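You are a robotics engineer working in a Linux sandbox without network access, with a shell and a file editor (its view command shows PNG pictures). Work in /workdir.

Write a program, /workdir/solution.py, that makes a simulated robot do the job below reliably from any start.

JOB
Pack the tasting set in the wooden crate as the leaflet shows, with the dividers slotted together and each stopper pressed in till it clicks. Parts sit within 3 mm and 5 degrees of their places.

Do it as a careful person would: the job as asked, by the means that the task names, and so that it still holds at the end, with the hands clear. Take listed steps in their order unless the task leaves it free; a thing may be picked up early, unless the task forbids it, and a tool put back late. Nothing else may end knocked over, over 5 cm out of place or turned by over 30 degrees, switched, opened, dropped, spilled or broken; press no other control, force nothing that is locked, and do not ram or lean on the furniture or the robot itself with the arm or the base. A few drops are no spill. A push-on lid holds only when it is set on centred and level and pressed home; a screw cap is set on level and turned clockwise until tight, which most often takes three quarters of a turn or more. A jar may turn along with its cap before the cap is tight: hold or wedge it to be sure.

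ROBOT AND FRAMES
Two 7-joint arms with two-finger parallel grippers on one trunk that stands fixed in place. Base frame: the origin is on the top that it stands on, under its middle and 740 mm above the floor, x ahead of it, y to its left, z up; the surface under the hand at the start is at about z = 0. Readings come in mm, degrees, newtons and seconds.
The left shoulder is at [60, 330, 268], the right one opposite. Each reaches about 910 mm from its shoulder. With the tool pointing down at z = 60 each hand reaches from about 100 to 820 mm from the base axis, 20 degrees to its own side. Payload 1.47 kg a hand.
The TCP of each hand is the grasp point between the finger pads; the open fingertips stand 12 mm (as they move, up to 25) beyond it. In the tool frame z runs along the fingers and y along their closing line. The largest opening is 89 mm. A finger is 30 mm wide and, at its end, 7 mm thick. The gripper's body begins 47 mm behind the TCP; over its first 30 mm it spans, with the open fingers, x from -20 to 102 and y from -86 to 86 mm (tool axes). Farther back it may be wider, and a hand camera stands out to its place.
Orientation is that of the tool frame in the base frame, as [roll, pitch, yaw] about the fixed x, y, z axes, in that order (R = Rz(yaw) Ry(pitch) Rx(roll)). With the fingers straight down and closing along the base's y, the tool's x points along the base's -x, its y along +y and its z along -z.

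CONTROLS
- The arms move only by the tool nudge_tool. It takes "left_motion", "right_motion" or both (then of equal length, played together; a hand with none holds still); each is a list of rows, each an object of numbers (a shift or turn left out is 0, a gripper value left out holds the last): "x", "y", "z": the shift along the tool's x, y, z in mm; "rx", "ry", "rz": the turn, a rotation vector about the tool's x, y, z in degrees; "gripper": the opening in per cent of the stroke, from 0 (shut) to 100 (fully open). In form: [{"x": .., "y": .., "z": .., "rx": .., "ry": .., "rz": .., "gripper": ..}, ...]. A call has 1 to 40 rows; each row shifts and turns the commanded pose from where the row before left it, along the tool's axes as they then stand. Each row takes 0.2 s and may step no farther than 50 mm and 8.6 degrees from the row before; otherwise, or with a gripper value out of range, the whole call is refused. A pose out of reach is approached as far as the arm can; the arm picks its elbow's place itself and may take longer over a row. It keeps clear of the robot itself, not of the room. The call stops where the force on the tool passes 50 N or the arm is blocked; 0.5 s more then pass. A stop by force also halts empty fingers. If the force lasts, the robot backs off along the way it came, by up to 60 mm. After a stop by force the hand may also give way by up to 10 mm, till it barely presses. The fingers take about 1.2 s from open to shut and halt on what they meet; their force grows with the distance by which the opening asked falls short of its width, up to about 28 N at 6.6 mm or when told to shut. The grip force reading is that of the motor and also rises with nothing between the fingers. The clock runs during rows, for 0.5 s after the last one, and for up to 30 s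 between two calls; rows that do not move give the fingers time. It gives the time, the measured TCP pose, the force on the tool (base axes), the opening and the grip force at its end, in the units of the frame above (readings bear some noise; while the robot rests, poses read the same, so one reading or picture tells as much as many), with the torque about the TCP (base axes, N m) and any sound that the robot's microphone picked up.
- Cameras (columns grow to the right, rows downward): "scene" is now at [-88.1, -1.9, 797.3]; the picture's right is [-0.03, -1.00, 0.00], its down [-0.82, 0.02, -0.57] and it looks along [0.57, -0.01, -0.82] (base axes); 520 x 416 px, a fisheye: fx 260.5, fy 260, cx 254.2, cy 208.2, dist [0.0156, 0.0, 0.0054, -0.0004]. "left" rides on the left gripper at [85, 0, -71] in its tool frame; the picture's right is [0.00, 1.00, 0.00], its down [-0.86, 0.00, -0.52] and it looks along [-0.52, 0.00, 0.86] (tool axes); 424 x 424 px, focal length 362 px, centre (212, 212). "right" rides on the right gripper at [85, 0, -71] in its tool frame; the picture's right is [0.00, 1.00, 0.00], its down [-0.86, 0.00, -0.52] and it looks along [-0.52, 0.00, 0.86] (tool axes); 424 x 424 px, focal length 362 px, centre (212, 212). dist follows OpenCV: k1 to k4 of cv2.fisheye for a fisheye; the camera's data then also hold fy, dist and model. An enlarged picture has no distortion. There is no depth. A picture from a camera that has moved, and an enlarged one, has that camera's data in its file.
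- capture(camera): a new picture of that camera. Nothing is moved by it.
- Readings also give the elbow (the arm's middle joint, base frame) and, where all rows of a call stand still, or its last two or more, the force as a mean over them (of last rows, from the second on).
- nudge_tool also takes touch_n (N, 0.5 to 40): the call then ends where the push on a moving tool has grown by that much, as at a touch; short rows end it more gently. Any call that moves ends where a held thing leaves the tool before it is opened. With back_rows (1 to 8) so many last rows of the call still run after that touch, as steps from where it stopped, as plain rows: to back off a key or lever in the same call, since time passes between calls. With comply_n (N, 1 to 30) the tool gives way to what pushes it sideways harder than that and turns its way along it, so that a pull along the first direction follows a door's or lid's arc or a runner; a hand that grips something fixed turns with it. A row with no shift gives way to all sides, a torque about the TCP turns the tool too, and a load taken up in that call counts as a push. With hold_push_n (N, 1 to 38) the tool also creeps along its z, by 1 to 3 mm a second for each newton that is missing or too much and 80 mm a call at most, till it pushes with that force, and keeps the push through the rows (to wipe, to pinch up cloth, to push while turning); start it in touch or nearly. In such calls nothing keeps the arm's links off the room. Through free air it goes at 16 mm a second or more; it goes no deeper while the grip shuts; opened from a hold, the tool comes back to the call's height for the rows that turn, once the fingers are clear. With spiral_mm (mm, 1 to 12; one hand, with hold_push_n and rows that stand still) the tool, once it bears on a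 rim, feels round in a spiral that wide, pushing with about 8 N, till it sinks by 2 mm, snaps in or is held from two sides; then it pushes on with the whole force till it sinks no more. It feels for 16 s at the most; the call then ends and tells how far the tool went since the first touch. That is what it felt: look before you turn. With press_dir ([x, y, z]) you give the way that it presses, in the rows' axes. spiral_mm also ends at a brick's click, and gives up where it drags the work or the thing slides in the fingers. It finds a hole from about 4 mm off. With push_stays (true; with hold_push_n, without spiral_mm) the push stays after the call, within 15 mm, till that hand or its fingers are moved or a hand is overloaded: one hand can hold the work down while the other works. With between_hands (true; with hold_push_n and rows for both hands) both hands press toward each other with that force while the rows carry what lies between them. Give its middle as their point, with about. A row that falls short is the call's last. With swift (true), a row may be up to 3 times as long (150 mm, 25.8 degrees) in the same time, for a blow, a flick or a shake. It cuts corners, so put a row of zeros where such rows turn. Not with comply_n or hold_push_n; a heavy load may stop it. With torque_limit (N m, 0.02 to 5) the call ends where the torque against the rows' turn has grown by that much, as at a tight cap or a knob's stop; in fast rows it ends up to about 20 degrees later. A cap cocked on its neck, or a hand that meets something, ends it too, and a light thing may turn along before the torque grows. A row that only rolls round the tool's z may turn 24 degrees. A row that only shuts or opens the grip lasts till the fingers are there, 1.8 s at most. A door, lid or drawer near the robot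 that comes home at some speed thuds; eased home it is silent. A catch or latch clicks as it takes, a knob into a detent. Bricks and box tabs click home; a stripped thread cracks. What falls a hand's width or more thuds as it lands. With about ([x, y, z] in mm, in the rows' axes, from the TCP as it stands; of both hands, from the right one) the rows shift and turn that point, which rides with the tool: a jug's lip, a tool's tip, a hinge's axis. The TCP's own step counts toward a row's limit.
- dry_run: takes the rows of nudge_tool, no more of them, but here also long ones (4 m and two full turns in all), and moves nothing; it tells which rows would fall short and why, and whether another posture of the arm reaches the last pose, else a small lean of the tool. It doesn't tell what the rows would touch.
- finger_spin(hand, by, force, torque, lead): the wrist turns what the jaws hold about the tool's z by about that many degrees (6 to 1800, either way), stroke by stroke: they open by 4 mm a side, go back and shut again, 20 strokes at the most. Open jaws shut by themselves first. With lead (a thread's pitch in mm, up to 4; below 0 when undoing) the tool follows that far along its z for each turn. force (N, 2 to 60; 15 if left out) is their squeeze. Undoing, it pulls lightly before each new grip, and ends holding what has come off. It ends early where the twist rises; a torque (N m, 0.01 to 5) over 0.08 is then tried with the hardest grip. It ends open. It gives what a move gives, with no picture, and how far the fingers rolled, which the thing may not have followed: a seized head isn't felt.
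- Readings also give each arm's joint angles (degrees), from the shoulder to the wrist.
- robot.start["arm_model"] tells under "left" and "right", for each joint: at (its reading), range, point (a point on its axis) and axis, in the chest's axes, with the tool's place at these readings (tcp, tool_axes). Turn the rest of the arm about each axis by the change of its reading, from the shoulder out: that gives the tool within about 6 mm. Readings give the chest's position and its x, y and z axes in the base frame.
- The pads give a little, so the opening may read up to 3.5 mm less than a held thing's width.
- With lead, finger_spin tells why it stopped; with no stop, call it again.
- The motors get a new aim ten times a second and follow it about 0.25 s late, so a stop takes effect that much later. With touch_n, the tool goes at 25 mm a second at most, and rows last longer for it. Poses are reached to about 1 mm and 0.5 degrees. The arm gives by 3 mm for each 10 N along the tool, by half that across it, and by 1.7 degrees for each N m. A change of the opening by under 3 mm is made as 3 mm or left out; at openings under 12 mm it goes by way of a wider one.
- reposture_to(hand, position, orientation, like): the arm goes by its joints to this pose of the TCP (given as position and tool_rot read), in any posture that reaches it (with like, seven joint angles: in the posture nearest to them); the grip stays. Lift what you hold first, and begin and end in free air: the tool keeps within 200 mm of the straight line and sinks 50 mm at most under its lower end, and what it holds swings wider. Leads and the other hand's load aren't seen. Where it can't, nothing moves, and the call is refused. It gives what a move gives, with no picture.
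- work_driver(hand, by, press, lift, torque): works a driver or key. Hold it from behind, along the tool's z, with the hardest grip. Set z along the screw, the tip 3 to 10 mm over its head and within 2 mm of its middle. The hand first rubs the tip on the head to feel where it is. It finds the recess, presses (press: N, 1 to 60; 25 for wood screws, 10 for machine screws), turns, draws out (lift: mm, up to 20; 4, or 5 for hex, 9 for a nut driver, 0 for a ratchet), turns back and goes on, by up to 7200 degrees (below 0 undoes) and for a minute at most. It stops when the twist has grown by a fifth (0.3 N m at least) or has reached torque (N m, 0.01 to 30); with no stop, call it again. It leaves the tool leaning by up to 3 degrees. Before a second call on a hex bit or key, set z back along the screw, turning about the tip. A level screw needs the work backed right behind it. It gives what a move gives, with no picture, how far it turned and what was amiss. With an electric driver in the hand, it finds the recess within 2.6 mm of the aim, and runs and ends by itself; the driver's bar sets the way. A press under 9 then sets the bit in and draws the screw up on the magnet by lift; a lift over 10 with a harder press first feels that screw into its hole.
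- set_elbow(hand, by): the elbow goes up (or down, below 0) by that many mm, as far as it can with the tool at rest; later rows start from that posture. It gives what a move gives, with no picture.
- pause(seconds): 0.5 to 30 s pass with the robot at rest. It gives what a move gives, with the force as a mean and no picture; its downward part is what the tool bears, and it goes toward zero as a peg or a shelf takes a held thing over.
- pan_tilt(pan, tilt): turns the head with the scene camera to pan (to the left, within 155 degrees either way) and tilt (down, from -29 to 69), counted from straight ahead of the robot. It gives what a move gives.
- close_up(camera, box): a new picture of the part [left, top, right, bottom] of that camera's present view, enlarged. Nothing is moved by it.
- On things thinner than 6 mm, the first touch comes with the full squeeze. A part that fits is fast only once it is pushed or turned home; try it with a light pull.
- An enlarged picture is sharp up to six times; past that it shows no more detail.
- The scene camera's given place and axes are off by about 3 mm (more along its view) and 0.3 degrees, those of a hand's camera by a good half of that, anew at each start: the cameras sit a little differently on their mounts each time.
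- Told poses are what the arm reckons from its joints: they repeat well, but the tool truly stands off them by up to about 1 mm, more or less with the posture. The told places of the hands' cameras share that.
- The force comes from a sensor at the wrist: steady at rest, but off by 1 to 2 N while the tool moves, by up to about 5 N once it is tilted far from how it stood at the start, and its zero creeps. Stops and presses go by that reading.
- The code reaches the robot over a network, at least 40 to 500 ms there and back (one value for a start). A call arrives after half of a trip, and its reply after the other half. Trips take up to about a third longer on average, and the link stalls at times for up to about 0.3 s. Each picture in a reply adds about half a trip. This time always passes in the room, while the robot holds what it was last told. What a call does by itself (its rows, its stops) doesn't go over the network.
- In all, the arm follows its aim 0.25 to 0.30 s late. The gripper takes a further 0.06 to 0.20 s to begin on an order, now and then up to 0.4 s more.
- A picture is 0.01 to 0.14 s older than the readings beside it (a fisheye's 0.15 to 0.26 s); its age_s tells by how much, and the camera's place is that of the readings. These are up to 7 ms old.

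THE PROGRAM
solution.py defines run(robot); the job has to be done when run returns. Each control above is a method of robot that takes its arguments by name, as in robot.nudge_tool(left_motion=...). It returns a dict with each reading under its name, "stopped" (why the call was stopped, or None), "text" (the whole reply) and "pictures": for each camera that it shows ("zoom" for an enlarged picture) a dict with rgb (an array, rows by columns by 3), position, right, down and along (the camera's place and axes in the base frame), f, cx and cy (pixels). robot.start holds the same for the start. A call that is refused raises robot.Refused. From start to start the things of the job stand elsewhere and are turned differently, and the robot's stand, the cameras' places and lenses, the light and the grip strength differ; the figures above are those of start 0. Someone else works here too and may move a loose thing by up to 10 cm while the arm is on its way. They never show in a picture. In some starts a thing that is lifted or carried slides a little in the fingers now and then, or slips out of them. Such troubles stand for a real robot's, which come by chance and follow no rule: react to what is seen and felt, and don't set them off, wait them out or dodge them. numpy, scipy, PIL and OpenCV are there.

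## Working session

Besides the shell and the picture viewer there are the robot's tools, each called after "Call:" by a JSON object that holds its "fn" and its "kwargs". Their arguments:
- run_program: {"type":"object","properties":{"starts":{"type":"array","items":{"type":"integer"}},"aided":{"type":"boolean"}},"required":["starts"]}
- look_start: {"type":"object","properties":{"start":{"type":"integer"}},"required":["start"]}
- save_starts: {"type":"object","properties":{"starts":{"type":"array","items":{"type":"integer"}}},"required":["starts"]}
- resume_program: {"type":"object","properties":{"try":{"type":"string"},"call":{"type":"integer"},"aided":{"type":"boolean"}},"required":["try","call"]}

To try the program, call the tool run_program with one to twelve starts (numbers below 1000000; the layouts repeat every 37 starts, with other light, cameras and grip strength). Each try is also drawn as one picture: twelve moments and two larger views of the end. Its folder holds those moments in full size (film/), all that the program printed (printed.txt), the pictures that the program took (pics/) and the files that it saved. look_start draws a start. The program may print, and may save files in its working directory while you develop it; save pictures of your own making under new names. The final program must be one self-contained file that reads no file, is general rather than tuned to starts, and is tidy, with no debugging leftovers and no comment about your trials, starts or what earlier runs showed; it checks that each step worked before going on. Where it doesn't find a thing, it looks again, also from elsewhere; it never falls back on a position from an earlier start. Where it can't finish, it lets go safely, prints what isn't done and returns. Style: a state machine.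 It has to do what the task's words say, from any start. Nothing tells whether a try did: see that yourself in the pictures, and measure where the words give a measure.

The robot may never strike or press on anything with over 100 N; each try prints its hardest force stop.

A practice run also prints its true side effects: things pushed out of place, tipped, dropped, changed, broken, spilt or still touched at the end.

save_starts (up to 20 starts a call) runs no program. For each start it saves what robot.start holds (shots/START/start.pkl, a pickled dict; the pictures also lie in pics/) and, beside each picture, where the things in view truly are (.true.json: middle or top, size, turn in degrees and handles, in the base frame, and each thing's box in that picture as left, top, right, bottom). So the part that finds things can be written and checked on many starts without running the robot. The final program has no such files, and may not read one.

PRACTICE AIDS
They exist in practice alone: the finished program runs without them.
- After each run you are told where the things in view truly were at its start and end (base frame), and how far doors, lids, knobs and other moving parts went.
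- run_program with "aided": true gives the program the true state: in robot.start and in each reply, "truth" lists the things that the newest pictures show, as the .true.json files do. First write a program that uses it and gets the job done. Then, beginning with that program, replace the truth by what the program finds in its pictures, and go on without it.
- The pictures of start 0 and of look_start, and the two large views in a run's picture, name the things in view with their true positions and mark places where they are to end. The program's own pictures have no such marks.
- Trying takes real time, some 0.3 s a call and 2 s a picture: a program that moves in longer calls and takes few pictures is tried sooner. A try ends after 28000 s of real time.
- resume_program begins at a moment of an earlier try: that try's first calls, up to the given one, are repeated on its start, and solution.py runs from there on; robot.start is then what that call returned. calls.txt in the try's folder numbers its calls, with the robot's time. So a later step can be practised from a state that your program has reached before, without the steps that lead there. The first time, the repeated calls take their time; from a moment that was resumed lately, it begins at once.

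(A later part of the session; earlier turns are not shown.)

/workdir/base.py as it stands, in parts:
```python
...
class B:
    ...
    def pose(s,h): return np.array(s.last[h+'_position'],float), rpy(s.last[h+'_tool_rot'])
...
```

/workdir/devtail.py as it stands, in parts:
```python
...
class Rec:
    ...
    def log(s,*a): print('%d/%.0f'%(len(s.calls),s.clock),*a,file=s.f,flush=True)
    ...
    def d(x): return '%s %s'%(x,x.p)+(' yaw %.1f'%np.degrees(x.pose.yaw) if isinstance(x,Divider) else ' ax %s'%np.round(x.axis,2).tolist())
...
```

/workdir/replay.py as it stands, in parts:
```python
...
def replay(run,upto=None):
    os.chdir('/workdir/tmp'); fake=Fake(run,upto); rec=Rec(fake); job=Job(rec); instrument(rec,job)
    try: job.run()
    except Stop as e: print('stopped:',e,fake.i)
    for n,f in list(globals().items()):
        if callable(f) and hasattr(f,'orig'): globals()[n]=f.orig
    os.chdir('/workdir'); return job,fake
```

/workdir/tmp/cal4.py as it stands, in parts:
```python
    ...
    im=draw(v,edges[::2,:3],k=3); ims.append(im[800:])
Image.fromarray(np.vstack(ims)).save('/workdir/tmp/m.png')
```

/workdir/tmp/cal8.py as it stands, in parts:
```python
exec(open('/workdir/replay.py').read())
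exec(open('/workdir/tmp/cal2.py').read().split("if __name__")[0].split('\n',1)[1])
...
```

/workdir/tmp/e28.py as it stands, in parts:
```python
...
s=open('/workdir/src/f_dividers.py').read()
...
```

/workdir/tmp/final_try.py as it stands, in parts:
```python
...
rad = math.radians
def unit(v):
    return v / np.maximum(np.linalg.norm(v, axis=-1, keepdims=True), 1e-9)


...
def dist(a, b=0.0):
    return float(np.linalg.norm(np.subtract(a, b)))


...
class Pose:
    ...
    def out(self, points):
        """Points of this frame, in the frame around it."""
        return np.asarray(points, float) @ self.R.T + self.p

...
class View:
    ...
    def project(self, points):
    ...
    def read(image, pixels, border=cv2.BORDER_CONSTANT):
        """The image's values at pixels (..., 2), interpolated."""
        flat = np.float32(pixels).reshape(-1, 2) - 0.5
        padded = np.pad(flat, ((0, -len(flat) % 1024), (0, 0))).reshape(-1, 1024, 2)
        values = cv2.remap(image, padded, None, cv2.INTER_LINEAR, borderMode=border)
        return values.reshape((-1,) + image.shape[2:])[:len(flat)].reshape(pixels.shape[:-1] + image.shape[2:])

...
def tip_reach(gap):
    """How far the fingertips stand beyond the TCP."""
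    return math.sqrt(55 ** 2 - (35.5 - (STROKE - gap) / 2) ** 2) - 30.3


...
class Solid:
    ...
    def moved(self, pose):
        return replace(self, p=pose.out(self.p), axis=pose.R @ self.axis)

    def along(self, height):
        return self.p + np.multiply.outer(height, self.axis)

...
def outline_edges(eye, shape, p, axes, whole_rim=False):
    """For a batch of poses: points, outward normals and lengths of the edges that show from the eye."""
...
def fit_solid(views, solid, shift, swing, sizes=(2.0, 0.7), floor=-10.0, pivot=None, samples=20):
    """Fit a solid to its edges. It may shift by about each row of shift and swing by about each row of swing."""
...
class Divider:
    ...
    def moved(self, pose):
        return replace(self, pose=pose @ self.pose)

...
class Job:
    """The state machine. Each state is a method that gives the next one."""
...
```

```bash
cd /workdir; cat src/e_solids.py; cat src/b_view.py
```

```text
# ---------------------------------------------------------------- glasses, bottles and stoppers

class Shape:
    """A solid of revolution. Heights count from its middle; its outline runs from the foot to the top."""

    def __init__(self, name, outline, rings, spacing, stances, cork=0.0, rim=0.0):
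        self.name, self.stances = name, stances      # the middle's height and the axis's rise as it may rest
        self.rim = rim                               # the width of the rim round its mouth
        outline = np.array(outline, float)
        self.half = outline[-1, 0] / 2
        self.outline = outline - [self.half, 0]
        self.radius, self.coloured_from = outline[:, 1].max(), cork - self.half - 0.1
        closed = np.vstack([(-self.half, 0), self.outline, (self.half, 0)])
        faces = unit(np.diff(closed, axis=0) * [1, -1])[:, ::-1]     # outward normals, as (axial, radial)
        bands = [(a + (b - a) * (i + 0.5) / n, face, dist(a, b) / n) for a, b, face in zip(closed, closed[1:], faces)
                 for n in [max(1, round(dist(a, b) / spacing))] for i in range(n)]
        skin = [(*self.ring(h, r, angle), *self.ring(*face, angle), 2 * math.pi * r * width / count)
                for k, ((h, r), face, width) in enumerate(bands) for count in [max(3, round(6.3 * r / spacing))]
                for angle in 2 * math.pi * (np.arange(count) + k / 2) / count]
        self.skin = np.array(skin)                   # point, normal, area
        self.coloured = self.skin[:, 2] > self.coloured_from
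        self.flanks = np.array([(a + (b - a) * t).tolist() + [*face, dist(a, b) / n]
                                for a, b, face in zip(closed, closed[1:], faces) if face[1] > 0.5
                                for n in [max(1, round(2 * dist(a, b) / spacing))] for t in (np.arange(n) + 0.5) / n])
        self.corners = [(*closed[i], faces[i - 1], faces[i], weight) for i, weight in rings]

    @staticmethod
    def ring(height, radius, angle):
        return radius * math.cos(angle), radius * math.sin(angle), height

    def radius_at(self, height):
        return np.interp(height, *self.outline.T)

    def distance(self, height, radius):
        """Roughly how far points lie outside it."""
        side = radius - self.radius_at(height)
        for h, r in self.outline:
            side = np.minimum(side, np.hypot(radius - r, height - h))
        end = np.abs(height) - self.half
        return np.hypot(side.clip(0), end.clip(0)) + np.maximum(side, end).clip(None, 0)


UP = math.pi / 2
CORK_LENGTH = 13.0
GOOD_FIT = 0.45      # the edge score of a solid that is surely there
SEEN_FIT = 0.34      # and of one that is seen where it was expected
GLASS = Shape("glass", [(0, 18), (60, 22)], [(1, 0.6), (2, 1.5)], 10, [(30, UP), (20, rad(3.8)), (30, -UP)], rim=1.9)
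BOTTLE = Shape("bottle", [(0, 22), (56, 22), (65, 18.5), (75, 10), (90, 10), (90.5, 11.5), (95, 11.5)],
               [(1, 0.7), (7, 2.0)], 11, [(47.5, UP), (22, 0.0)], rim=3.4)
STOPPER = Shape("stopper", [(0, 7), (CORK_LENGTH, 7), (CORK_LENGTH + 0.01, 12), (22.8, 12), (24, 10.8)],
                [(3, 1.0), (4, 1.5), (5, 1.5)], 4, [(12, UP), (12, 0.0), (11, rad(21)), (12, -UP)], CORK_LENGTH)


def frames(axes):
    """Rotation matrices whose z axes are these."""
    x = unit(np.cross(axes, [0.61, 0.79, 0.03]))
    return np.stack([x, np.cross(axes, x), axes], -1)


@dataclass(eq=False)
class Solid:
    shape: Shape
    colour: str
    p: np.ndarray        # its middle
    axis: np.ndarray     # from its foot to its top
    fit: float = 0.0     # how well it lay on the edges in the pictures

    def __str__(self):
        return self.shape.name if self.shape is STOPPER else f"{self.colour} {self.shape.name}"

    def moved(self, pose):
        return replace(self, p=pose.out(self.p), axis=pose.R @ self.axis)

    def along(self, height):
        return self.p + np.multiply.outer(height, self.axis)

    def skin(self):
        return Pose(self.p, frames(self.axis)).out(self.shape.skin[:, :3])

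    def frames(self, reference):
        """The frames in which it looks the same; the first has its y axis level, or along the reference."""
        side = unit(np.cross(Z, self.axis)) if abs(self.axis[2]) < 0.9 else unit(reference - (reference @ self.axis) * self.axis)
        return np.column_stack([np.cross(side, self.axis), side, self.axis]) @ about_z(np.radians(np.arange(0, 360, 15)))

    def distance(self, points):
        height = (points - self.p) @ self.axis
        return self.shape.distance(height, np.linalg.norm(points - self.along(height), axis=-1))

    @property
    def tilt(self):
        return math.acos(np.clip(self.axis[2], -1, 1))

    @property
    def lowest(self):
        h, r = self.shape.outline.T
        return float((self.p[2] + h * self.axis[2] - r * math.sin(self.tilt)).min())

    def silhouette(self, view, grow=0.0):
        """Its outline's filling, as a picture."""
        image = np.zeros(view.free.shape, np.uint8)
        frame, around = Pose(self.p, frames(self.axis)), heading(np.linspace(0, 2 * math.pi, 20))
        rings = [view.project(frame.out((r + grow) * around + h * (1 + grow / self.shape.half) * Z))
                 for h, r in self.shape.outline]
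        if view.pose.into(self.p)[2] > 50:
            for pair in zip(rings, rings[1:]):
                cv2.fillConvexPoly(image, cv2.convexHull(np.vstack(pair).clip(-3000, 3000).astype(np.int32)), 1)
        return image > 0


def hidden_below(ground, p):
    """For solids with their middles at these places: the height below which the crate hides them."""
    return np.where(ground(p) == FLOOR, RIM, -10.0)


def facing_skin(view, shape, p, axes, floor):
    """For a batch of poses: pixels of the skin, and how much of the silhouette each one stands for."""
    R = frames(axes)
    towards = unit(view.pose.p - p)[:, None] @ R
    points = shape.skin[:, :3] @ R.swapaxes(-1, -2) + p[:, None]
    areas = shape.skin[:, 6] * dot(shape.skin[:, 3:6], towards).clip(0) * (points[..., 2] > np.reshape(floor, (-1, 1)))
    for step in (3, 8, 14) if shape is STOPPER else ():
        x, y, z = np.moveaxis(shape.skin[:, :3] + step * towards, -1, 0)
        areas *= (np.abs(z) > shape.half) | (np.hypot(x, y) > shape.radius_at(z) - 0.1)
    return view.project(points), areas


def outline_edges(eye, shape, p, axes, whole_rim=False):
    """For a batch of poses: points, outward normals and lengths of the edges that show from the eye."""
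    offset = eye - p
    height = dot(offset, axes)[:, None]
    near = unit(offset - height * axes + 1e-6)
    away = dot(offset, near)[:, None]
    side = np.cross(axes, near)

    def place(h, radial, cos, sin):
        return h[..., None] * axes[:, None] + radial[..., None] * (cos[..., None] * near[:, None] + sin[..., None] * side[:, None])
    parts = []
    h, r, axial, radial, length = shape.flanks.T
    cos = (r - (height - h) * axial / radial) / np.maximum(away, 1e-6)
    length = length * ramp(np.abs(cos), 1, 0.8) * (away / np.hypot(away, height)) ** (4 if shape is GLASS else 2)
    length = length * (h > shape.coloured_from)
    cos = cos.clip(-1, 1)
    for sin in (np.sqrt(1 - cos ** 2), -np.sqrt(1 - cos ** 2)):
        parts.append((place(h, r, cos, sin), place(axial, radial, cos, sin), length))
    angle = np.linspace(0, 2 * math.pi, 24, endpoint=False)[None]
    cos, sin = np.cos(angle), np.sin(angle)
    for h, r, below, above, weight in shape.corners:
        front = [ramp((axial * (height - h) + radial * (away * cos - r)) / np.hypot(away, height), -0.05, 0.05)
                 for axial, radial in (below, above)]
        point = place(np.array(h), np.array(r), cos, sin)
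        normal = unit(np.cross(place(np.array(0.0), np.array(1.0), -sin, cos), offset[:, None] - point))
        normal *= np.sign(dot(normal, place(*np.array(below + above), cos, sin)))[..., None]
        parts.append((point, normal, weight * r * 0.26 * np.abs(front[0] - front[1])))
        if shape.rim and h > 0:
            outward = normal * np.sign(dot(normal, place(np.array(0.0), np.array(1.0), cos, sin)))[..., None]
            steep = weight * r * 0.26 * ramp(height / np.hypot(away, height), *((0.35, 0.7) if whole_rim else (0.75, 0.95)))
            parts.append((point, outward, steep * front[0] * front[1]))
            if whole_rim:
                parts.append((place(np.array(h), np.array(r - shape.rim), cos, sin), -outward, 0.6 * steep * np.ones_like(cos)))
    points, normals, lengths = (np.concatenate(part, 1) for part in zip(*parts))
    return points + p[:, None], normals, lengths


def edge_score(views, solid, p, axes, mm, floor, plain):
    """How well outlines at these poses lie on edges, above the floor; close views count most.

    Edges of the solid's colour tell what it is. Plain edges of any colour, which make up that part of the score, tell
    more exactly where it is: glass is clear at its edges, and it glints.
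    """
    total = weight = 1e-6
    for view in views:
        points, normals, lengths = outline_edges(view.pose.p, solid.shape, p, axes, floor > 0)
        blur, reach = reach_for(view, solid.p, mm)
        lengths = lengths * (points[..., 2] > floor) / max(view.pixel_size(solid.p), 0.3)
        step = view.steps(view.colour(blur), points, normals, reach)
        total = total + (lengths * (plain * strength(step) + (1 - plain) * soft(step @ TINTS[solid.colour], 0.15))).sum(1)
        weight = weight + lengths[0] @ (0.2 + 0.8 * view.sees(points[0]))
    return total / weight


def area_score(views, images, shape, p, axes, ground):
    """The sum of the images (a channel for colour, one for cork) over the silhouettes, in square mm."""
    total, floor = 0, hidden_below(ground, p)
    for view, image in zip(views, images):
        pixels, areas = facing_skin(view, shape, p, axes, floor)
        values = view.read(image, pixels)
        values = np.where(shape.coloured, values[..., 0], values[..., 1])
        clear = 1 if shape is STOPPER else 1.5 * areas / shape.skin[:, 6]      # glass seen at a slant shows no colour
        total = total + (areas * np.where(values < 0, clear * values, values)).sum(1)
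    return total


def showing(view, solid, floor=-10.0):
    """The part of its silhouette that is in view, and the part of that which has its colour."""
    pixels, areas = facing_skin(view, solid.shape, solid.p[None], solid.axis[None], floor)
    areas = areas * solid.shape.coloured
    seen = areas * view.read(view.free, pixels)
    return seen.sum() / max(areas.sum(), 1e-6), (seen * view.read(view.mask(solid.colour), pixels)).sum() / max(seen.sum(), 1e-6)


def fit_solid(views, solid, shift, swing, sizes=(2.0, 0.7), floor=-10.0, pivot=None, samples=20):
    """Fit a solid to its edges. It may shift by about each row of shift and swing by about each row of swing."""
    views = [view for view in views if showing(view, solid, floor)[0] > 0.25]
    shift, swing = np.reshape(shift, (-1, 3)), np.reshape(swing, (-1, 3))
    pivot = solid.p if pivot is None else pivot

    def poses(rows):
        R = turn(rows[:, len(shift):] @ swing)
        return pivot + R @ (solid.p - pivot) + rows[:, :len(shift)] @ shift, R @ solid.axis
    if not views:
        return solid, 0.0
    row = np.zeros(len(shift) + len(swing))
    for k, mm in enumerate(sizes):
        def score(rows):
            return edge_score(views, solid, *poses(rows), mm, floor, 0.85 if mm < 1.6 else 0.5) - 0.004 * (rows ** 2).sum(1)
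        row, _ = maximise(score, row, np.full(len(row), 0.4 ** k), 4 + len(row) // 2, (20 if k else samples) + 8 * len(row))
    p, axis = poses(row[None])
    coloured, plain = (edge_score(views, solid, p, axis, sizes[-1], floor, part)[0] for part in (0.4, 0.85))
    on_wood = floor > 0 or solid.colour == "orange"      # there, colour tells little
    return replace(solid, p=p[0], axis=axis[0]), float(max(coloured, on_wood * (plain - 0.12)))


def settle(views, solid, ground, spread=3.0):
    """Fit a solid that rests on something. One that stands is set squarely on the ground, unless it plainly leans."""
    square, square_value, floor = None, -1.0, hidden_below(ground, solid.p)
    if abs(solid.axis[2]) > math.cos(rad(7)):
        square, _ = fit_solid(views, solid, spread * np.eye(3)[:2], [], (2.0,), floor)
        square = replace(square, p=np.append(square.p[:2], ground(square.p[None])[0] + solid.shape.half),
                         axis=np.sign(solid.axis[2]) * Z)
        square, square_value = fit_solid(views, square, 1.5 * np.eye(3)[:2], [], (1.2, 0.7), floor)
        feet = square.p + 1.5 * solid.shape.radius * heading(np.arange(8) * math.pi / 4)
        if np.ptp(ground(feet)) < 1 and square_value > GOOD_FIT:
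            return square, square_value
    free, value = fit_solid(views, solid, spread * np.diag([1, 1, 0.7]), rad(7) * frames(solid.axis).T[:2], floor=floor)
    if square and dist(free.p, square.p) < 2.5 and free.axis @ square.axis > math.cos(rad(6)):
        return square, max(value, square_value)
    return (square, square_value) if square_value > 0.87 * value else (free, value)


def track(views, solid, ground):
    """Fit a solid that rests as before, but may have shifted and turned a little."""
    swing = [rad(6) * Z] if abs(solid.axis[2]) < 0.99 else []
    return fit_solid(views, solid, 3 * np.eye(3)[:2], swing, (3.0, 1.5, 0.7), hidden_below(ground, solid.p))


def resting(rows, stance, ground):
    """Middles and axes for rows of x, y and yaw."""
    height, rise = stance
    return (np.column_stack([rows[:, :2], ground(rows, rise == UP) + height]),
            math.cos(rise) * heading(rows[:, 2]) + math.sin(rise) * Z)


class Finder:
    """Finds solids one by one, each time the one that explains most of the coloured pixels still left."""

    def __init__(self, views, ground, region, hints=()):
        self.views, self.ground, self.region = views, ground, region
        self.hints = hints      # solids as they were found before
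        self.left = [view.free.copy() for view in views]
        self.known = []

    def explain(self, solid, margin=1.5):
        self.known.append(solid)
        for view, left in zip(self.views, self.left):
            left[solid.silhouette(view, margin)] = 0

    def evidence(self, colour):
        images = []
        for view, left in zip(self.views, self.left):
            own = view.mask(colour)
            other = sum(view.mask(name) for name in COLOURS if name != colour) + 0.6 * view.mask("yellow")
            other = other.clip(0, 1) * (colour in COLOURS)
            cork = (view.mask("cork") - 0.35) * (1 - own) - own if colour == "brown" else own
            images.append(left[..., None] * np.dstack([own - 0.7 * (1 - own) * (1 - other), cork]))
        return images

    def seeds(self, images, shape):
        """The places where most views agree on the colour."""
        step = shape.radius / 4
        low, high = self.region
        grid = np.stack(np.meshgrid(np.arange(low[0], high[0], step), np.arange(low[1], high[1], step), [0.0]), -1)[:, :, 0]
        grid[..., 2] = self.ground(grid.reshape(-1, 3)).reshape(grid.shape[:2]) + shape.radius + 2
        doubt = 0.15 if shape is STOPPER else 0.7
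        votes = sum(view.at(image, grid)[..., 0].clip(-doubt) for view, image in zip(self.views, images))
        votes = cv2.GaussianBlur(votes, (0, 0), 2)
        peaks = (votes == cv2.dilate(votes, np.ones((9, 9)))) & (votes > 0.1)
        return grid[peaks][np.argsort(-votes[peaks])]

    def guesses(self, views, images, shape, colour, seed):
        """The best pose of each stance near a seed, and the hints there, with their scores."""
        found = [(area_score(views, images, shape, hint.p[None], hint.axis[None], self.ground)[0], hint) for hint in self.hints
                 if (hint.shape, hint.colour) == (shape, colour) and dist(hint.p[:2], seed[:2]) < shape.half + 4]
        for stance in shape.stances:
            def score(rows):
                return area_score(views, images, shape, *resting(rows, stance, self.ground), self.ground)
            lying = abs(stance[1]) < UP
            yaws = np.arange(16 if lying else 1) * math.pi / 8
            middles = seed - lying * (shape.coloured_from + shape.half) / 2 * heading(yaws)
            starts = np.column_stack([middles[:, :2], yaws])
            for start in np.roll(starts, -score(starts).argmax(), axis=0)[::8]:      # the best one, and the other way round
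                row, value = maximise(score, start, [0.3 * shape.half] * 2 + [0.25], 5, 30)
                p, axis = resting(row[None], stance, self.ground)
                found.append((value, Solid(shape, colour, p[0], axis[0])))
        return [option for option in found if all(other.distance(option[1].p[None])[0] > 0.5 * shape.radius for other in self.known)]

    def next(self, shapes, colour):
        """The best solid of each of these shapes, at the best place of this colour."""
        evidence = self.evidence(colour)
        for seed in self.seeds(evidence, shapes[0])[:4]:
            near = seed + 30 * heading(np.arange(4) * UP)
            chosen = [i for i, view in enumerate(self.views) if view.sees(near).any() or view.sees(seed[None]).any()]
            views, images = [self.views[i] for i in chosen], [evidence[i] for i in chosen]
            options = [option for shape in shapes for option in self.guesses(views, images, shape, colour, seed)]
            options.sort(key=lambda option: -option[0])
            top, fits = options[0][0] if options else 0.0, []
            for rank, (area, guess) in enumerate(options):
                first_of_shape = all(other.shape is not guess.shape for _, other in options[:rank])
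                if (rank < 4 or first_of_shape) and area > 0.6 * max(top, guess.shape.radius ** 2):
                    solid, solid.fit = settle(views, guess, self.ground)
                    area = area_score(views, images, solid.shape, solid.p[None], solid.axis[None], self.ground)[0]
                    fits.append((solid.fit + area / top - 0.15 * (solid.shape is GLASS and solid.axis[2] < -0.5), solid))
            if fits:
                return {solid.shape: solid for _, solid in sorted(fits, key=lambda fit: fit[0])}
        return {}

    def find(self, shapes, colour):
        """Solids of one colour, at most one for each of the shapes; which is which is decided for all of them together."""
        def likeness(solid):
            return 0.13 + solid.fit / 2 if solid.shape is GLASS else solid.fit      # a glass's outline fits a bottle too
        places = []
        while len(places) < len(shapes) and (fits := self.next(list(dict.fromkeys(shapes)), colour)):
            self.explain(max(fits.values(), key=likeness))
            places.append(fits)
        choices = ([fits[shape] for fits, shape in zip(places, order) if shape in fits] for order in permutations(shapes))
        return max(choices, key=lambda solids: sum(map(likeness, solids)))

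# ---------------------------------------------------------------- pictures

WOOD_HUE = np.array([0.22, -0.38])      # log(R/G) and log(B/G) of the table top in white light
COLOURS = ("orange", "green", "blue")   # the crate's rows, from the front
# How brightness and hue change wherever such a colour lies over any background.
TINTS = {"orange": (-0.15, 1.0, 0.0), "green": (-0.15, -0.9, -0.3), "blue": (-0.15, -0.5, 0.7), "brown": (-0.5, 0.6, 0.3)}


def ramp(value, low, high):
    return np.clip((value - low) / (high - low), 0, 1)


def log_colour(rgb, blur):
    """Channels: brightness, log(R/G), log(B/G)."""
    L = np.log(cv2.GaussianBlur(rgb.astype(np.float32), (0, 0), blur) + 6)
    return np.dstack([L.mean(2), L[..., 0] - L[..., 1], L[..., 2] - L[..., 1]])


def colour_cast(rgb):
    """How far the table's colour in a picture is from its colour in white light."""
    hue = log_colour(rgb, 2.0)[..., 1:].reshape(-1, 2)
    centre = WOOD_HUE
    for reach in (0.22, 0.15, 0.1, 0.1):
        near = np.linalg.norm(hue - centre, axis=1) < reach
        if near.sum() > 500:
            centre = np.median(hue[near], axis=0)
    return centre - WOOD_HUE


class View:
    """A picture with its camera; maps of it are worked out when they are needed, and kept for a while."""

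    def __init__(self, picture, cast=(0.0, 0.0)):
        self.rgb, self.cast = picture["rgb"], np.float32(cast)
        self.pose = Pose(np.array(picture["position"], float),
                         np.column_stack([picture["right"], picture["down"], picture["along"]]))
        self.f, self.centre = picture["f"], np.array([picture["cx"], picture["cy"]], float)
        self.fisheye = picture["dist"] if picture.get("model") == "fisheye" else None
        self.free = np.ones(self.rgb.shape[:2], np.float32)    # 0 where the robot hides the view

    def project(self, points):
        q = self.pose.into(points)
        if self.fisheye is None:
            return self.centre + self.f * q[..., :2] / np.maximum(q[..., 2:], 1.0)
        r = np.linalg.norm(q[..., :2], axis=-1, keepdims=True)
        angle = np.arctan2(r, q[..., 2:])
        angle = angle * (1 + sum(k * angle ** (2 * i + 2) for i, k in enumerate(self.fisheye)))
        return self.centre + self.f * angle * q[..., :2] / np.maximum(r, 1e-9)

    def on_level(self, pixels, z):
        """Where the rays of these pixels meet the height z."""
        q = (np.asarray(pixels, float) - self.centre) / self.f
        ray = np.concatenate([q, np.ones_like(q[..., :1])], -1) @ self.pose.R.T
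        return self.pose.p + ray * (z - self.pose.p[2]) / np.minimum(ray[..., 2:], -1e-3)

    def pixel_size(self, point):
        return max(self.pose.into(point)[2], 1.0) / self.f

    @staticmethod
    def read(image, pixels, border=cv2.BORDER_CONSTANT):
        """The image's values at pixels (..., 2), interpolated."""
        flat = np.float32(pixels).reshape(-1, 2) - 0.5
        padded = np.pad(flat, ((0, -len(flat) % 1024), (0, 0))).reshape(-1, 1024, 2)
        values = cv2.remap(image, padded, None, cv2.INTER_LINEAR, borderMode=border)
        return values.reshape((-1,) + image.shape[2:])[:len(flat)].reshape(pixels.shape[:-1] + image.shape[2:])

    def at(self, image, points):
        return self.read(image, self.project(points))

    @lru_cache(32)
    def colour(self, blur):
        return log_colour(self.rgb, blur) - np.float32([0, *self.cast])

    @lru_cache(20)
    def greyness(self, blur):
        _, red, blue = cv2.split(self.colour(0.8))
        return cv2.GaussianBlur(ramp(blue - red, -0.45, -0.28), (0, 0), blur)

    @lru_cache(64)
    def mask(self, name):
        """How much each pixel (0 to 1) looks like that material."""
        light, red, blue = cv2.split(self.colour(0.8))
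        if name == "blue":
            return ramp(blue - 0.6 * red, 0.17, 0.37) * ramp(blue, 0.1, 0.2) * ramp(light, 3.0, 3.3)
        if name == "green":
            return ramp(np.minimum(-red - 0.6 * blue - 0.1, -2 * red + 0.05), 0.08, 0.3) * ramp(-blue, -0.05, 0.1)
        if name == "orange":
            return ramp(np.maximum(red + blue, red - 0.48), -0.08, 0.0) * ramp(red, 0.1, 0.2) * ramp(-blue, 0.05, 0.15)
        if name == "brown":
            around = cv2.resize(cv2.medianBlur(np.uint8(40 * light[::4, ::4]), 25), light.shape[::-1]) / np.float32(40)
            return (ramp(red + blue + 0.3 * np.clip(around - light - 0.2, 0, 0.7), -0.06, 0.01)
                    * ramp(red, 0.06, 0.13) * ramp(-red, -0.6, -0.5) * ramp(-blue, -0.05, 0.03))
        if name == "cork":
            speckle = cv2.GaussianBlur(np.abs(log_colour(self.rgb, 0.5) - log_colour(self.rgb, 1.6))[..., 0], (0, 0), 1.5)
            return ramp(speckle - np.median(speckle), 0.005, 0.06)
        return ramp(-blue, 0.6, 0.75) * ramp(-red, -0.36, -0.28) * ramp(red, -0.02, 0.06)    # yellow

    def sees(self, points):
        return self.at(self.free, points)

    def hide(self, points):
        """Mark the convex hull of these points as hidden."""
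        points = points[self.pose.into(points)[:, 2] > 15]
        if len(points) > 2:
            corners = np.clip(self.project(points), -3000, 3000).astype(np.int32)
            cv2.fillConvexPoly(self.free, cv2.convexHull(corners), 0.0)

    def steps(self, image, points, normals, reach):
        """The image's step, from outside to inside, across edges at points with outward normals."""
        here = self.project(points)
        across = reach * unit(self.project(points + 0.5 * normals) - here)
        step = (self.read(image, here - across, cv2.BORDER_REPLICATE)
                - self.read(image, here + across, cv2.BORDER_REPLICATE))
        seen = self.read(self.free, here)
        return step * (seen[..., None] if image.ndim == 3 else seen)


def line(a, b, normal, spacing):
    """Rows of a point and its outward normal along an edge from a to b."""
    a, b = np.array(a, float), np.array(b, float)
    count = max(2, round(dist(a, b) / spacing))
    points = a + np.outer((np.arange(count) + 0.5) / count, b - a)
    return np.hstack([points, np.tile(np.array(normal, float), (count, 1))])


def mirrored(edges, axis):
    flip = np.ones(6)
    flip[[axis, axis + 3]] = -1
    return np.vstack([edges, edges * flip])


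def placed(edges, p, R):
    """Edge points and normals for a batch of poses."""
    return edges[:, :3] @ R.swapaxes(-1, -2) + p[..., None, :], edges[:, 3:] @ R.swapaxes(-1, -2)


def soft(step, scale):
    """A step, levelled off so that a few strong edges don't outweigh the rest."""
    return step / (np.abs(step) + scale)


def strength(step, scale=0.25):
    """The levelled size of a colour step."""
    return soft(np.sqrt(step[..., 0] ** 2 + 4 * (step[..., 1] ** 2 + step[..., 2] ** 2)), scale)
```

```bash
cd /workdir; cat > tmp/g1.py <<'EOF'
exec(open('/workdir/replay.py').read())
import sys
cases=[]
orig_sg=Job.sight_grasp
def sg(self,view):
    if view is not None and self.grasp and isinstance(self.grasp.thing,Solid):
        cases.append((len(self.robot.calls),copy(view),self.arms.tool(self.hand),self.grasp,self.robot.truth))
    return orig_sg(self,view)
Job.sight_grasp=sg
job,fake=replay('044_start217',570)
ims=[]
for n,view,tool,grasp,truth in cases:
    if not n in (421,430,442,562,568): continue
    solid,(x,y,z)=grasp.thing.moved(tool),tool.R.T
    pads = tool.out((tip_reach(grasp.width) - 8) * Z)
    b0,v0=fit_solid([view], solid, 0.6 * tool.R.T, rad(1) * y)
    print(n,solid,solid.p,'base %.2f'%v0,'grasp',grasp.thing.p,grasp.thing.axis.round(2).tolist())
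    img=cv2.resize(view.rgb,None,fx=2,fy=2,interpolation=cv2.INTER_CUBIC).copy()
    def draw(s,col):
        pts,_,l=outline_edges(view.pose.p,s.shape,s.p[None],s.axis[None])
        for p,w in zip(view.project(pts[0]),l[0]):
            if w>0.05: cv2.circle(img,tuple((2*p).astype(int)),2,col,-1)
    draw(solid,(255,0,0))
    for col,(shift, swing, lead) in zip([(255,255,0),(0,0,255)],((5 * unit(y[2] * y - Z), [], 0.12), ([2 * x, 2 * z], rad(10) * y, 0.25))):
        seen, value = fit_solid([view], solid, shift, swing, (4.0, 2.0, 0.7), pivot=pads)
        print('    ',seen.p-solid.p,seen.axis.round(2).tolist(),'%.2f'%value,'foot moved %.1f'%dist(seen.along(-seen.shape.half), solid.along(-solid.shape.half)))
        draw(seen,col)
    ims.append(img[200:848,150:700])
Image.fromarray(np.hstack(ims)).save('/workdir/tmp/m.png')
EOF
time python3 tmp/g1.py
```

```text
Trouble in state seat_solid: the green bottle doesn't go in
Trouble in state take: the green bottle isn't seen where it was
stopped: end 570
421 green bottle [ 571.8 -522.3  117.3] base 0.50 grasp [-0.   0.  53.1] [0.0, 0.0, -1.0]
     [-0.   0.  -2.5] [0.0, -0.0, 1.0] 0.41 foot moved 2.5
     [ 1.9  0.5 -3.3] [-0.03, -0.01, 1.0] 0.54 foot moved 4.8
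430 green bottle [363.4 112.9 134. ] base 0.28 grasp [-0.   0.  53.1] [-0.0, 0.0, -1.0]
     [ 0. -0. -5.] [0.0, 0.0, 1.0] 0.43 foot moved 5.0
     [ 4.8  1.3 -4.1] [-0.15, -0.04, 0.99] 0.55 foot moved 12.9
442 green bottle [363.4 114.5 133. ] base 0.46 grasp [-5.   0.  57.2] [0.16, -0.0, -0.99]
     [ 0.  -0.  -0.5] [0.0, 0.0, 1.0] 0.43 foot moved 0.5
     [-4.3 -1.1 -1.2] [0.16, 0.04, 0.99] 0.49 foot moved 12.1
562 green bottle [ 265.2 -223.6  126.4] base 0.37 grasp [ 9.6  0.  52. ] [-0.26, 0.0, -0.97]
     [ 0.   0.  -6.2] [-0.0, -0.0, 1.0] 0.55 foot moved 6.2
     [ 1.5  0.  -6. ] [-0.09, -0.0, 1.0] 0.61 foot moved 8.0
568 green bottle [364.4 112.8 132.9] base 0.63 grasp [11.2  0.  57.9] [-0.26, 0.0, -0.97]
     [0. 0. 0.] [-0.01, 0.0, 1.0] 0.59 foot moved 0.0
     [ 0.9  0.  -0.3] [-0.1, 0.0, 0.99] 0.61 foot moved 5.5
real	0m47.578s
user	0m47.217s
sys	0m1.404s
```

View /workdir/tmp/m.png

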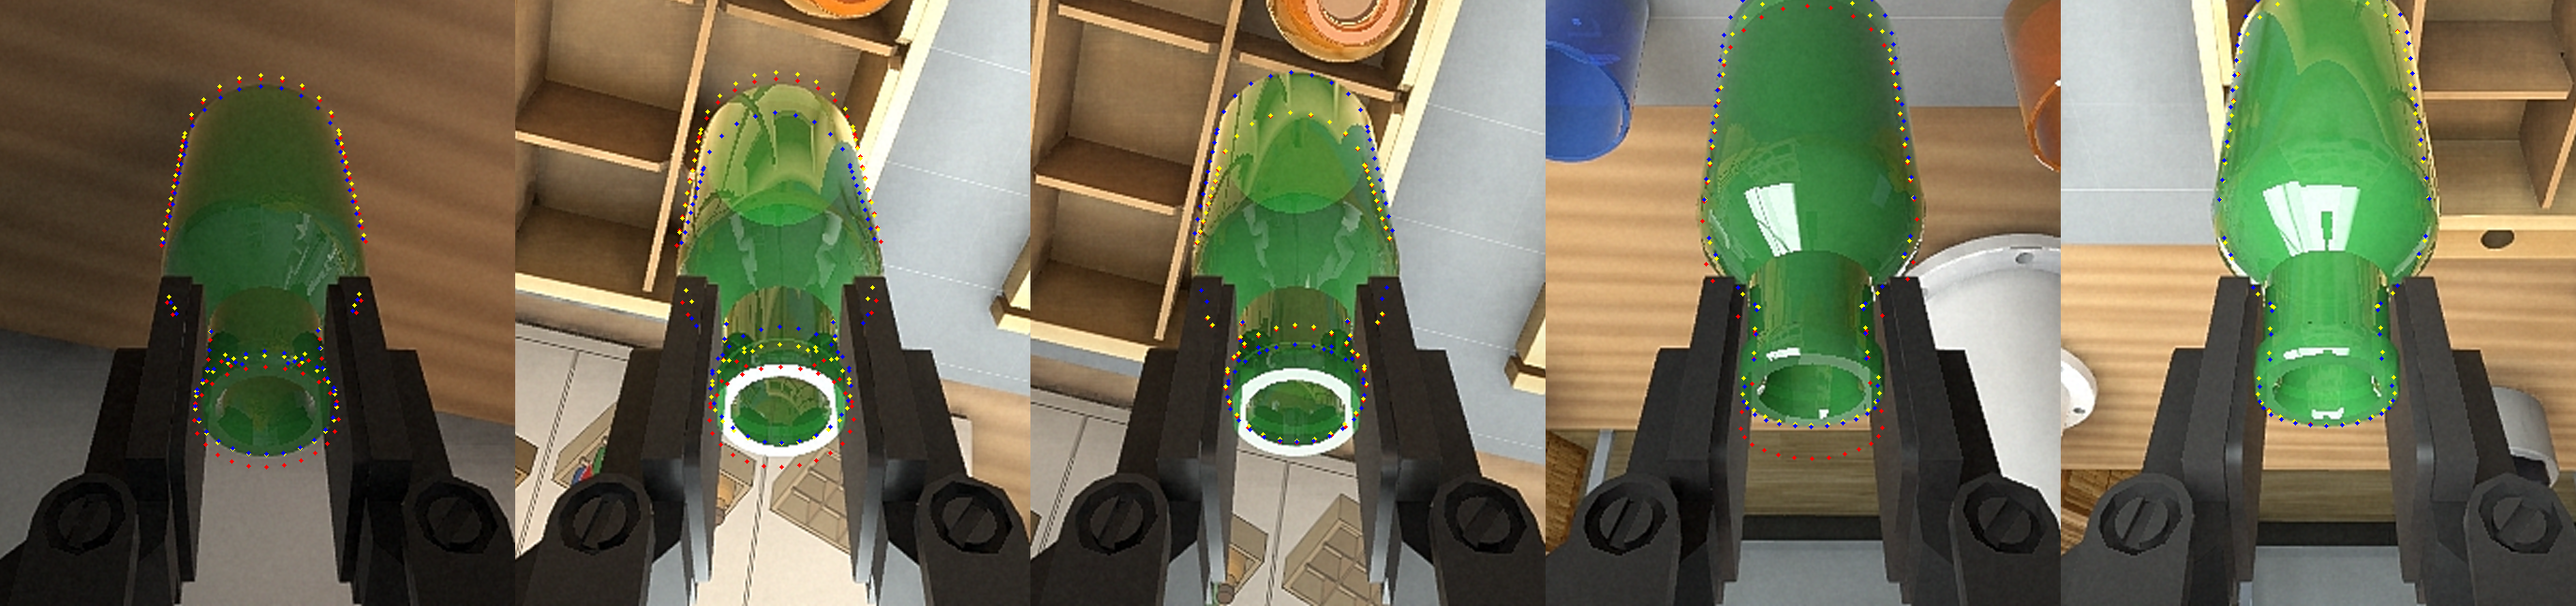

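```bash
cd /workdir; awk -F/ '($1+0>=485 && $1+0<=570) || /^ /' runs/044_start217/log.txt | cut -c1-240 | tail -60;  awk -F/ '($1+0>=398 && $1+0<=421)' runs/044_start217/log.txt | cut -c1-240
```

```text
      blue bottle [ 403.6 -450.4   21.7] ax [-0.08, -1.0, 0.03] q0.67 err [-2.4 -1.4 -1.3] tilt 89 
      blue glass [ 248.6 -150.1   39. ] ax [0.0, 0.0, 1.0] q0.61 err [-1.4 -1.1  0. ] tilt 0 
      blue glass [ 424.2 -286.    39. ] ax [0.0, 0.0, 1.0] q0.50 err [-1.8 -2.   0. ] tilt 0 
      blue glass [ 561.8 -305.8   19.3] ax [1.0, -0.04, 0.04] q0.70 err [-2.2 -0.8  0.3] tilt 87 
      green glass [ 149.5 -221.9   19.7] ax [-0.99, 0.06, 0.08] q0.67 err [-1.5 -0.9  0.7] tilt 87 
      green glass [ 355.2 -142.7   39. ] ax [0.0, 0.0, 1.0] q0.54 err [-1.8 -0.7  0. ] tilt 0 
      green glass [ 442.9 -206.6   39. ] ax [0.0, 0.0, 1.0] q0.52 err [-1.1 -0.6  0. ] tilt 0 
      green bottle [ 492.2 -428.8   20.6] ax [-0.03, -1.0, -0.01] q0.63 err [-1.8 -0.8 -1.4] tilt 90 
      orange glass [ 243.9 -311.6   39. ] ax [0.0, 0.0, 1.0] q0.59 err [-200.1 -169.6    0. ] tilt 0 
      orange glass [ 355.2 -271.3   39. ] ax [0.0, 0.0, 1.0] q0.55 err [ -88.8 -129.3    0. ] tilt 0 
      orange bottle [ 148.8 -385.2   47.5] ax [0.0, 0.0, 1.0] q0.42 err [-2.2 -0.2 -0.5] tilt 0 
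      orange glass [ 442.9 -141.7   39. ] ax [0.0, 0.0, 1.0] q0.51 err [-1.1  0.3  0. ] tilt 0 
      stopper [156.4 -49.5  12. ] ax [0.0, 0.0, 1.0] q0.59  
      stopper [222.4 -79.3  21. ] ax [0.0, 0.0, 1.0] q0.53  
      stopper [226.   83.5  24. ] ax [0.0, 0.0, 1.0] q0.56 
      orange bottle [ 149.2 -386.    47.5] ax [0.0, 0.0, 1.0] q0.48 err [-1.8 -1.  -0.5] tilt 0 
      orange glass [ 243.8 -311.7   39. ] ax [0.0, 0.0, 1.0] q0.59 err [-200.2 -169.7    0. ] tilt 0 
      orange glass [ 355.2 -271.3   39. ] ax [0.0, 0.0, 1.0] q0.55 err [ -88.8 -129.3    0. ] tilt 0 
      orange glass [ 442.9 -141.7   39. ] ax [0.0, 0.0, 1.0] q0.51 err [-1.1  0.3  0. ] tilt 0 
      stopper [157.8 -49.8  12. ] ax [0.0, 0.0, 1.0] q0.50  
      stopper [222.8 -79.5  21. ] ax [0.0, 0.0, 1.0] q0.51  
      stopper [226.9  82.7  21.4] ax [-0.01, 0.03, 1.0] q0.54 
485/819   HELD green bottle [363.8 116.2 133.4] ax [-0.0, 0.01, 1.0] changed 6.4 err [ 4.8  1.2 -4.6] tilt 14 gap 21.1
486/819   crate sight_crate [363.6  28.8] -90.1 q0.54 [array([365.,  29.])]
486/819 STATE seat_solid cpu 43
487/822   lower 37.3 xy [0.  0.5] F [0.4, -0.1, 0.2]
489/825 TROUBLE seat_solid the green bottle doesn't go in
489/825 STATE recover cpu 43
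494/834   drift right [-26.   3.  24.   0.  13.  -1. -13.] [  48.  -35.  -22.  152.  -11.   70. -160.]
494/834 STATE set_down cpu 44
497/841   lower 0.1 xy [0.1 0.5] F [-0.6, -0.1, -0.3]
500/845 STATE choose cpu 44
500/845   plan green bottle [ 290.  -220.    56.5] ax [0.0, 0.0, 1.0] right b0 w23 c0/5/4 lean 0/0 way [0. 0. 1.] to green bottle [364.1 114.5  63.5] ax [0.0, 0.0, 1.0]
500/845 STATE take cpu 44
506/850   fit track green bottle [ 288.  -219.1   56.5] ax [0.0, 0.0, 1.0] moved [-2.   0.9  0. ] 0deg q0.20 err [13.   2.9 -0.5] tilt 0
507/850   fit track green bottle [ 273.9 -223.6   56.5] ax [0.0, 0.0, 1.0] moved [-16.1  -3.6   0. ] 0deg q0.58 err [-1.1 -1.6 -0.5] tilt 0
507/850 TROUBLE take the green bottle isn't seen where it was
507/850 STATE recover cpu 44
508/852 STATE survey cpu 44
513/863   REPOSTURE right
515/863   crate find_crate [363.5  28.3] -90.0 q0.70 [array([365.,  29.])]
515/863   mat [353.9  29.7] q0.40
548/918   crate survey [363.9  27.9] -90.0 q0.64 [array([365.,  29.])]
548/918 STATE take_stock cpu 49
548/918   fit take_stock stopper [309.3 110.4 110. ] ax [0.0, 0.0, 1.0] moved [ 1.2 -2.   0. ] 0deg q0.22 
548/918   identify 8 views; unseen [] 
      green bottle [ 273.3 -223.6   56.5] ax [0.0, 0.0, 1.0] q0.59 err [-1.7 -1.6 -0.5] tilt 0
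548/918 STATE choose cpu 51
548/918   plan green bottle [ 273.3 -223.6   56.5] ax [0.0, 0.0, 1.0] right b-15 w23 c1/4/5 lean 15/15 way [0. 0. 1.] to green bottle [363.8 113.4  63.5] ax [0.0, 0.0, 1.0]
548/918 STATE take cpu 51
554/928   fit track green bottle [ 264.6 -223.5   56.5] ax [0.0, 0.0, 1.0] moved [-8.7  0.1  0. ] 0deg q0.38 err [-10.4  -1.5  -0.5] tilt 0
558/936   gap 22.8
562/940   HELD green bottle [ 265.2 -223.6  120.2] ax [-0.0, -0.0, 1.0] changed 6.2 err [-9.8 -0.6 -6.8] tilt 0 gap 22.8
562/940 STATE carry cpu 52
568/949   HELD green bottle [364.4 112.8 132.9] ax [-0.01, 0.0, 1.0] changed 6.2 err [-8.6 -0.2 -8.1] tilt 0 gap 22.8
569/949 STATE seat_solid cpu 52
      blue bottle [ 499.6 -449.5   19.3] ax [-0.09, -1.0, 0.0] q0.65 err [-2.4  0.5 -2.7] tilt 90
      green glass [ 410.1 -281.3   26.4] ax [-0.72, -0.69, -0.02] q0.55 err [-1.9 -0.3 -1.6] tilt 87
      blue glass [ 410.  -281.7   26.8] ax [-0.7, 0.71, 0.09] q0.51 err [-2.  -0.7 -1.2] tilt 87
398/692   HELD green bottle [ 575.2 -519.3  117.8] ax [-0.0, 0.0, 1.0] changed 0.3 err [-0.8  1.7 -4.2] tilt 1 gap 43.3
398/692 STATE set_down cpu 40
403/702   lower -4.5 xy [-0.5 -0.2] F [-0.6, 0.1, -0.1]
407/707 STATE choose cpu 40
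407/707   plan green bottle [ 575.  -520.    47.5] ax [0.0, 0.0, 1.0] right b0 w23 c0/4/4 lean 0/0 way [0. 0. 1.] to green bottle [364.3 113.2  63.5] ax [0.0, 0.0, 1.0]
407/707 STATE take cpu 40
413/715   fit track green bottle [ 572.3 -522.4   47.5] ax [0.0, 0.0, 1.0] moved [-2.7 -2.4  0. ] 0deg q0.53 err [-3.7  0.6 -0.5] tilt 0
418/725   gap 21.6
421/728   HELD green bottle [ 571.8 -522.3  117.3] ax [0.0, -0.0, 1.0] changed 0.1 err [-3.2  0.7  0.3] tilt 0 gap 21.6
421/728 STATE carry cpu 40
```

```bash
cd /workdir; cat > tmp/g2.py <<'EOF'
import glob,re,numpy as np
rows=[]
for f in sorted(glob.glob('runs/03[6-9]_start*/log.txt')+glob.glob('runs/04*_start*/log.txt')):
    L=open(f).read().split('\n')
    st=None
    for i,l in enumerate(L):
        if 'STATE' in l: st=l.split()[2]; first=True
        m=re.match(r'(\d+)/\d+ +fit track (.*?) \[(.*?)\] ax \[(.*?)\] moved \[(.*?)\] (\d+)deg q([-\d.]+) *(?:err \[(.*?)\])?',l)
        if m and st=='take' and first:
            first=False
            mv=np.array(m[5].split(),float); e=np.array(m[8].split(),float) if m[8] else np.full(3,np.nan)
            rows.append((f[5:-8],int(m[1]),m[2],np.linalg.norm(mv),float(m[7]),np.linalg.norm(e[:2]),abs(float(m[4].split(',')[2]))>0.9))
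print(len(rows))
for r in rows:
    if r[4]>=0.34 and (r[3]>3.5 or 3.5<r[5]<25): print('%s %d %s moved %.1f q%.2f err %.1f up %d'%r)
EOF
python3 tmp/g2.py
```

```text
1296
037_start118 1059 green glass moved 3.2 q0.63 err 3.6 up 0
037_start126 539 orange bottle moved 5.5 q0.47 err 0.5 up 1
037_start142 1190 orange glass moved 4.3 q0.59 err 287.0 up 1
038_start166 365 blue bottle moved 4.1 q0.58 err 0.9 up 1
038_start166 443 green bottle moved 5.0 q0.54 err 1.4 up 1
038_start168 530 orange bottle moved 4.4 q0.36 err 3.9 up 0
038_start170 1328 blue glass moved 4.0 q0.56 err 2.1 up 1
038_start171 524 green bottle moved 4.1 q0.61 err 2.0 up 1
038_start173 643 green bottle moved 3.7 q0.34 err 82.8 up 1
038_start173 902 green bottle moved 4.3 q0.36 err 80.8 up 1
039_start174 1038 blue glass moved 4.2 q0.69 err 0.1 up 1
039_start177 900 green glass moved 4.6 q0.61 err 4.9 up 0
039_start179 364 green bottle moved 4.5 q0.51 err 4.2 up 0
039_start210 1211 green glass moved 3.6 q0.61 err 0.7 up 0
039_start210 1300 green glass moved 3.9 q0.63 err 4.3 up 0
040_start189 452 orange bottle moved 5.2 q0.47 err 5.0 up 0
040_start195 435 blue bottle moved 4.0 q0.60 err 4.0 up 0
041_start193 437 green bottle moved 9.3 q0.53 err 0.7 up 1
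042_start200 521 orange bottle moved 5.2 q0.45 err 0.3 up 1
042_start206 343 green bottle moved 5.3 q0.42 err 4.6 up 0
043_start215 583 green bottle moved 4.3 q0.52 err 3.9 up 0
043_start217 516 blue bottle moved 1.3 q0.54 err 3.7 up 1
043_start220 431 green bottle moved 4.1 q0.58 err 0.9 up 1
044_start217 413 green bottle moved 3.6 q0.53 err 3.7 up 1
044_start217 554 green bottle moved 8.7 q0.38 err 10.5 up 1
044_start217 655 green bottle moved 10.7 q0.56 err 1.7 up 1
044_start217 740 blue bottle moved 1.9 q0.54 err 3.6 up 1
044_start226 620 orange bottle moved 5.0 q0.38 err 4.6 up 0
```

```bash
cd /workdir; for f in runs/03[0-9]_start*/log.txt runs/04*_start*/log.txt; do grep "HELD" $f | awk -v f=$f '{for(i=1;i<=NF;i++) if($i=="changed" && $(i+1)>2.5 && $(i+1)!=last){last=$(i+1); print substr(f,6,12), $0}}'; done | cut -c1-200
```

```text
035_start95/ 742/1263   HELD stopper [  84.8 -114.    80.6] ax [0.02, 0.1, 0.99] changed 3.3  gap 24.1
035_start95/ 1218/2003   HELD orange glass [257.2 -39.2 123. ] ax [-0.0, -0.0, 1.0] changed 7.3 err [ -0.8 -55.2  78. ] tilt 0 gap 41.3
037_start126 1102/1660   HELD green glass [ 140.5 -207.4   83.8] ax [-1.0, 0.03, -0.05] changed 10.0 err [-7.5  0.6 -6.2] tilt 86 gap 40.8
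037_start142 602/1064   HELD stopper [322.5 164.8 183.8] ax [0.32, 0.08, 0.94] changed 6.4  gap 23.7
037_start142 609/1070   HELD stopper [323.3 165.3 192.8] ax [-0.4, -0.1, 0.91] changed 7.7  gap 23.7
037_start142 616/1076   HELD stopper [318.2 164.2 184.9] ax [0.39, 0.1, 0.91] changed 11.5  gap 23.7
038_start167 1071/1756   HELD green glass [ 164.9 -210.9   83.8] ax [-0.96, 0.28, -0.03] changed 10.0 err [-8.1  2.1 -5.2] tilt 86 gap 42.9
039_start210 1234/2027   HELD green glass [ 327.7 -204.9   93.8] ax [-1.0, -0.0, -0.09] changed 10.0 err [-9.3  0.1 -7.2] tilt 87 gap 43.1
041_start193 419/692   HELD green bottle [ 463.2 -375.7   80.8] ax [0.1, -0.99, -0.02] changed 11.3 err [  0.2   3.3 -10.2] tilt 90 gap 43.2
044_start217 430/751   HELD green bottle [368.2 114.1 129.9] ax [-0.15, -0.04, 0.99] changed 6.4 err [ 1.2  0.1 -3.1] tilt 0 gap 21.6
044_start217 562/940   HELD green bottle [ 265.2 -223.6  120.2] ax [-0.0, -0.0, 1.0] changed 6.2 err [-9.8 -0.6 -6.8] tilt 0 gap 22.8
```

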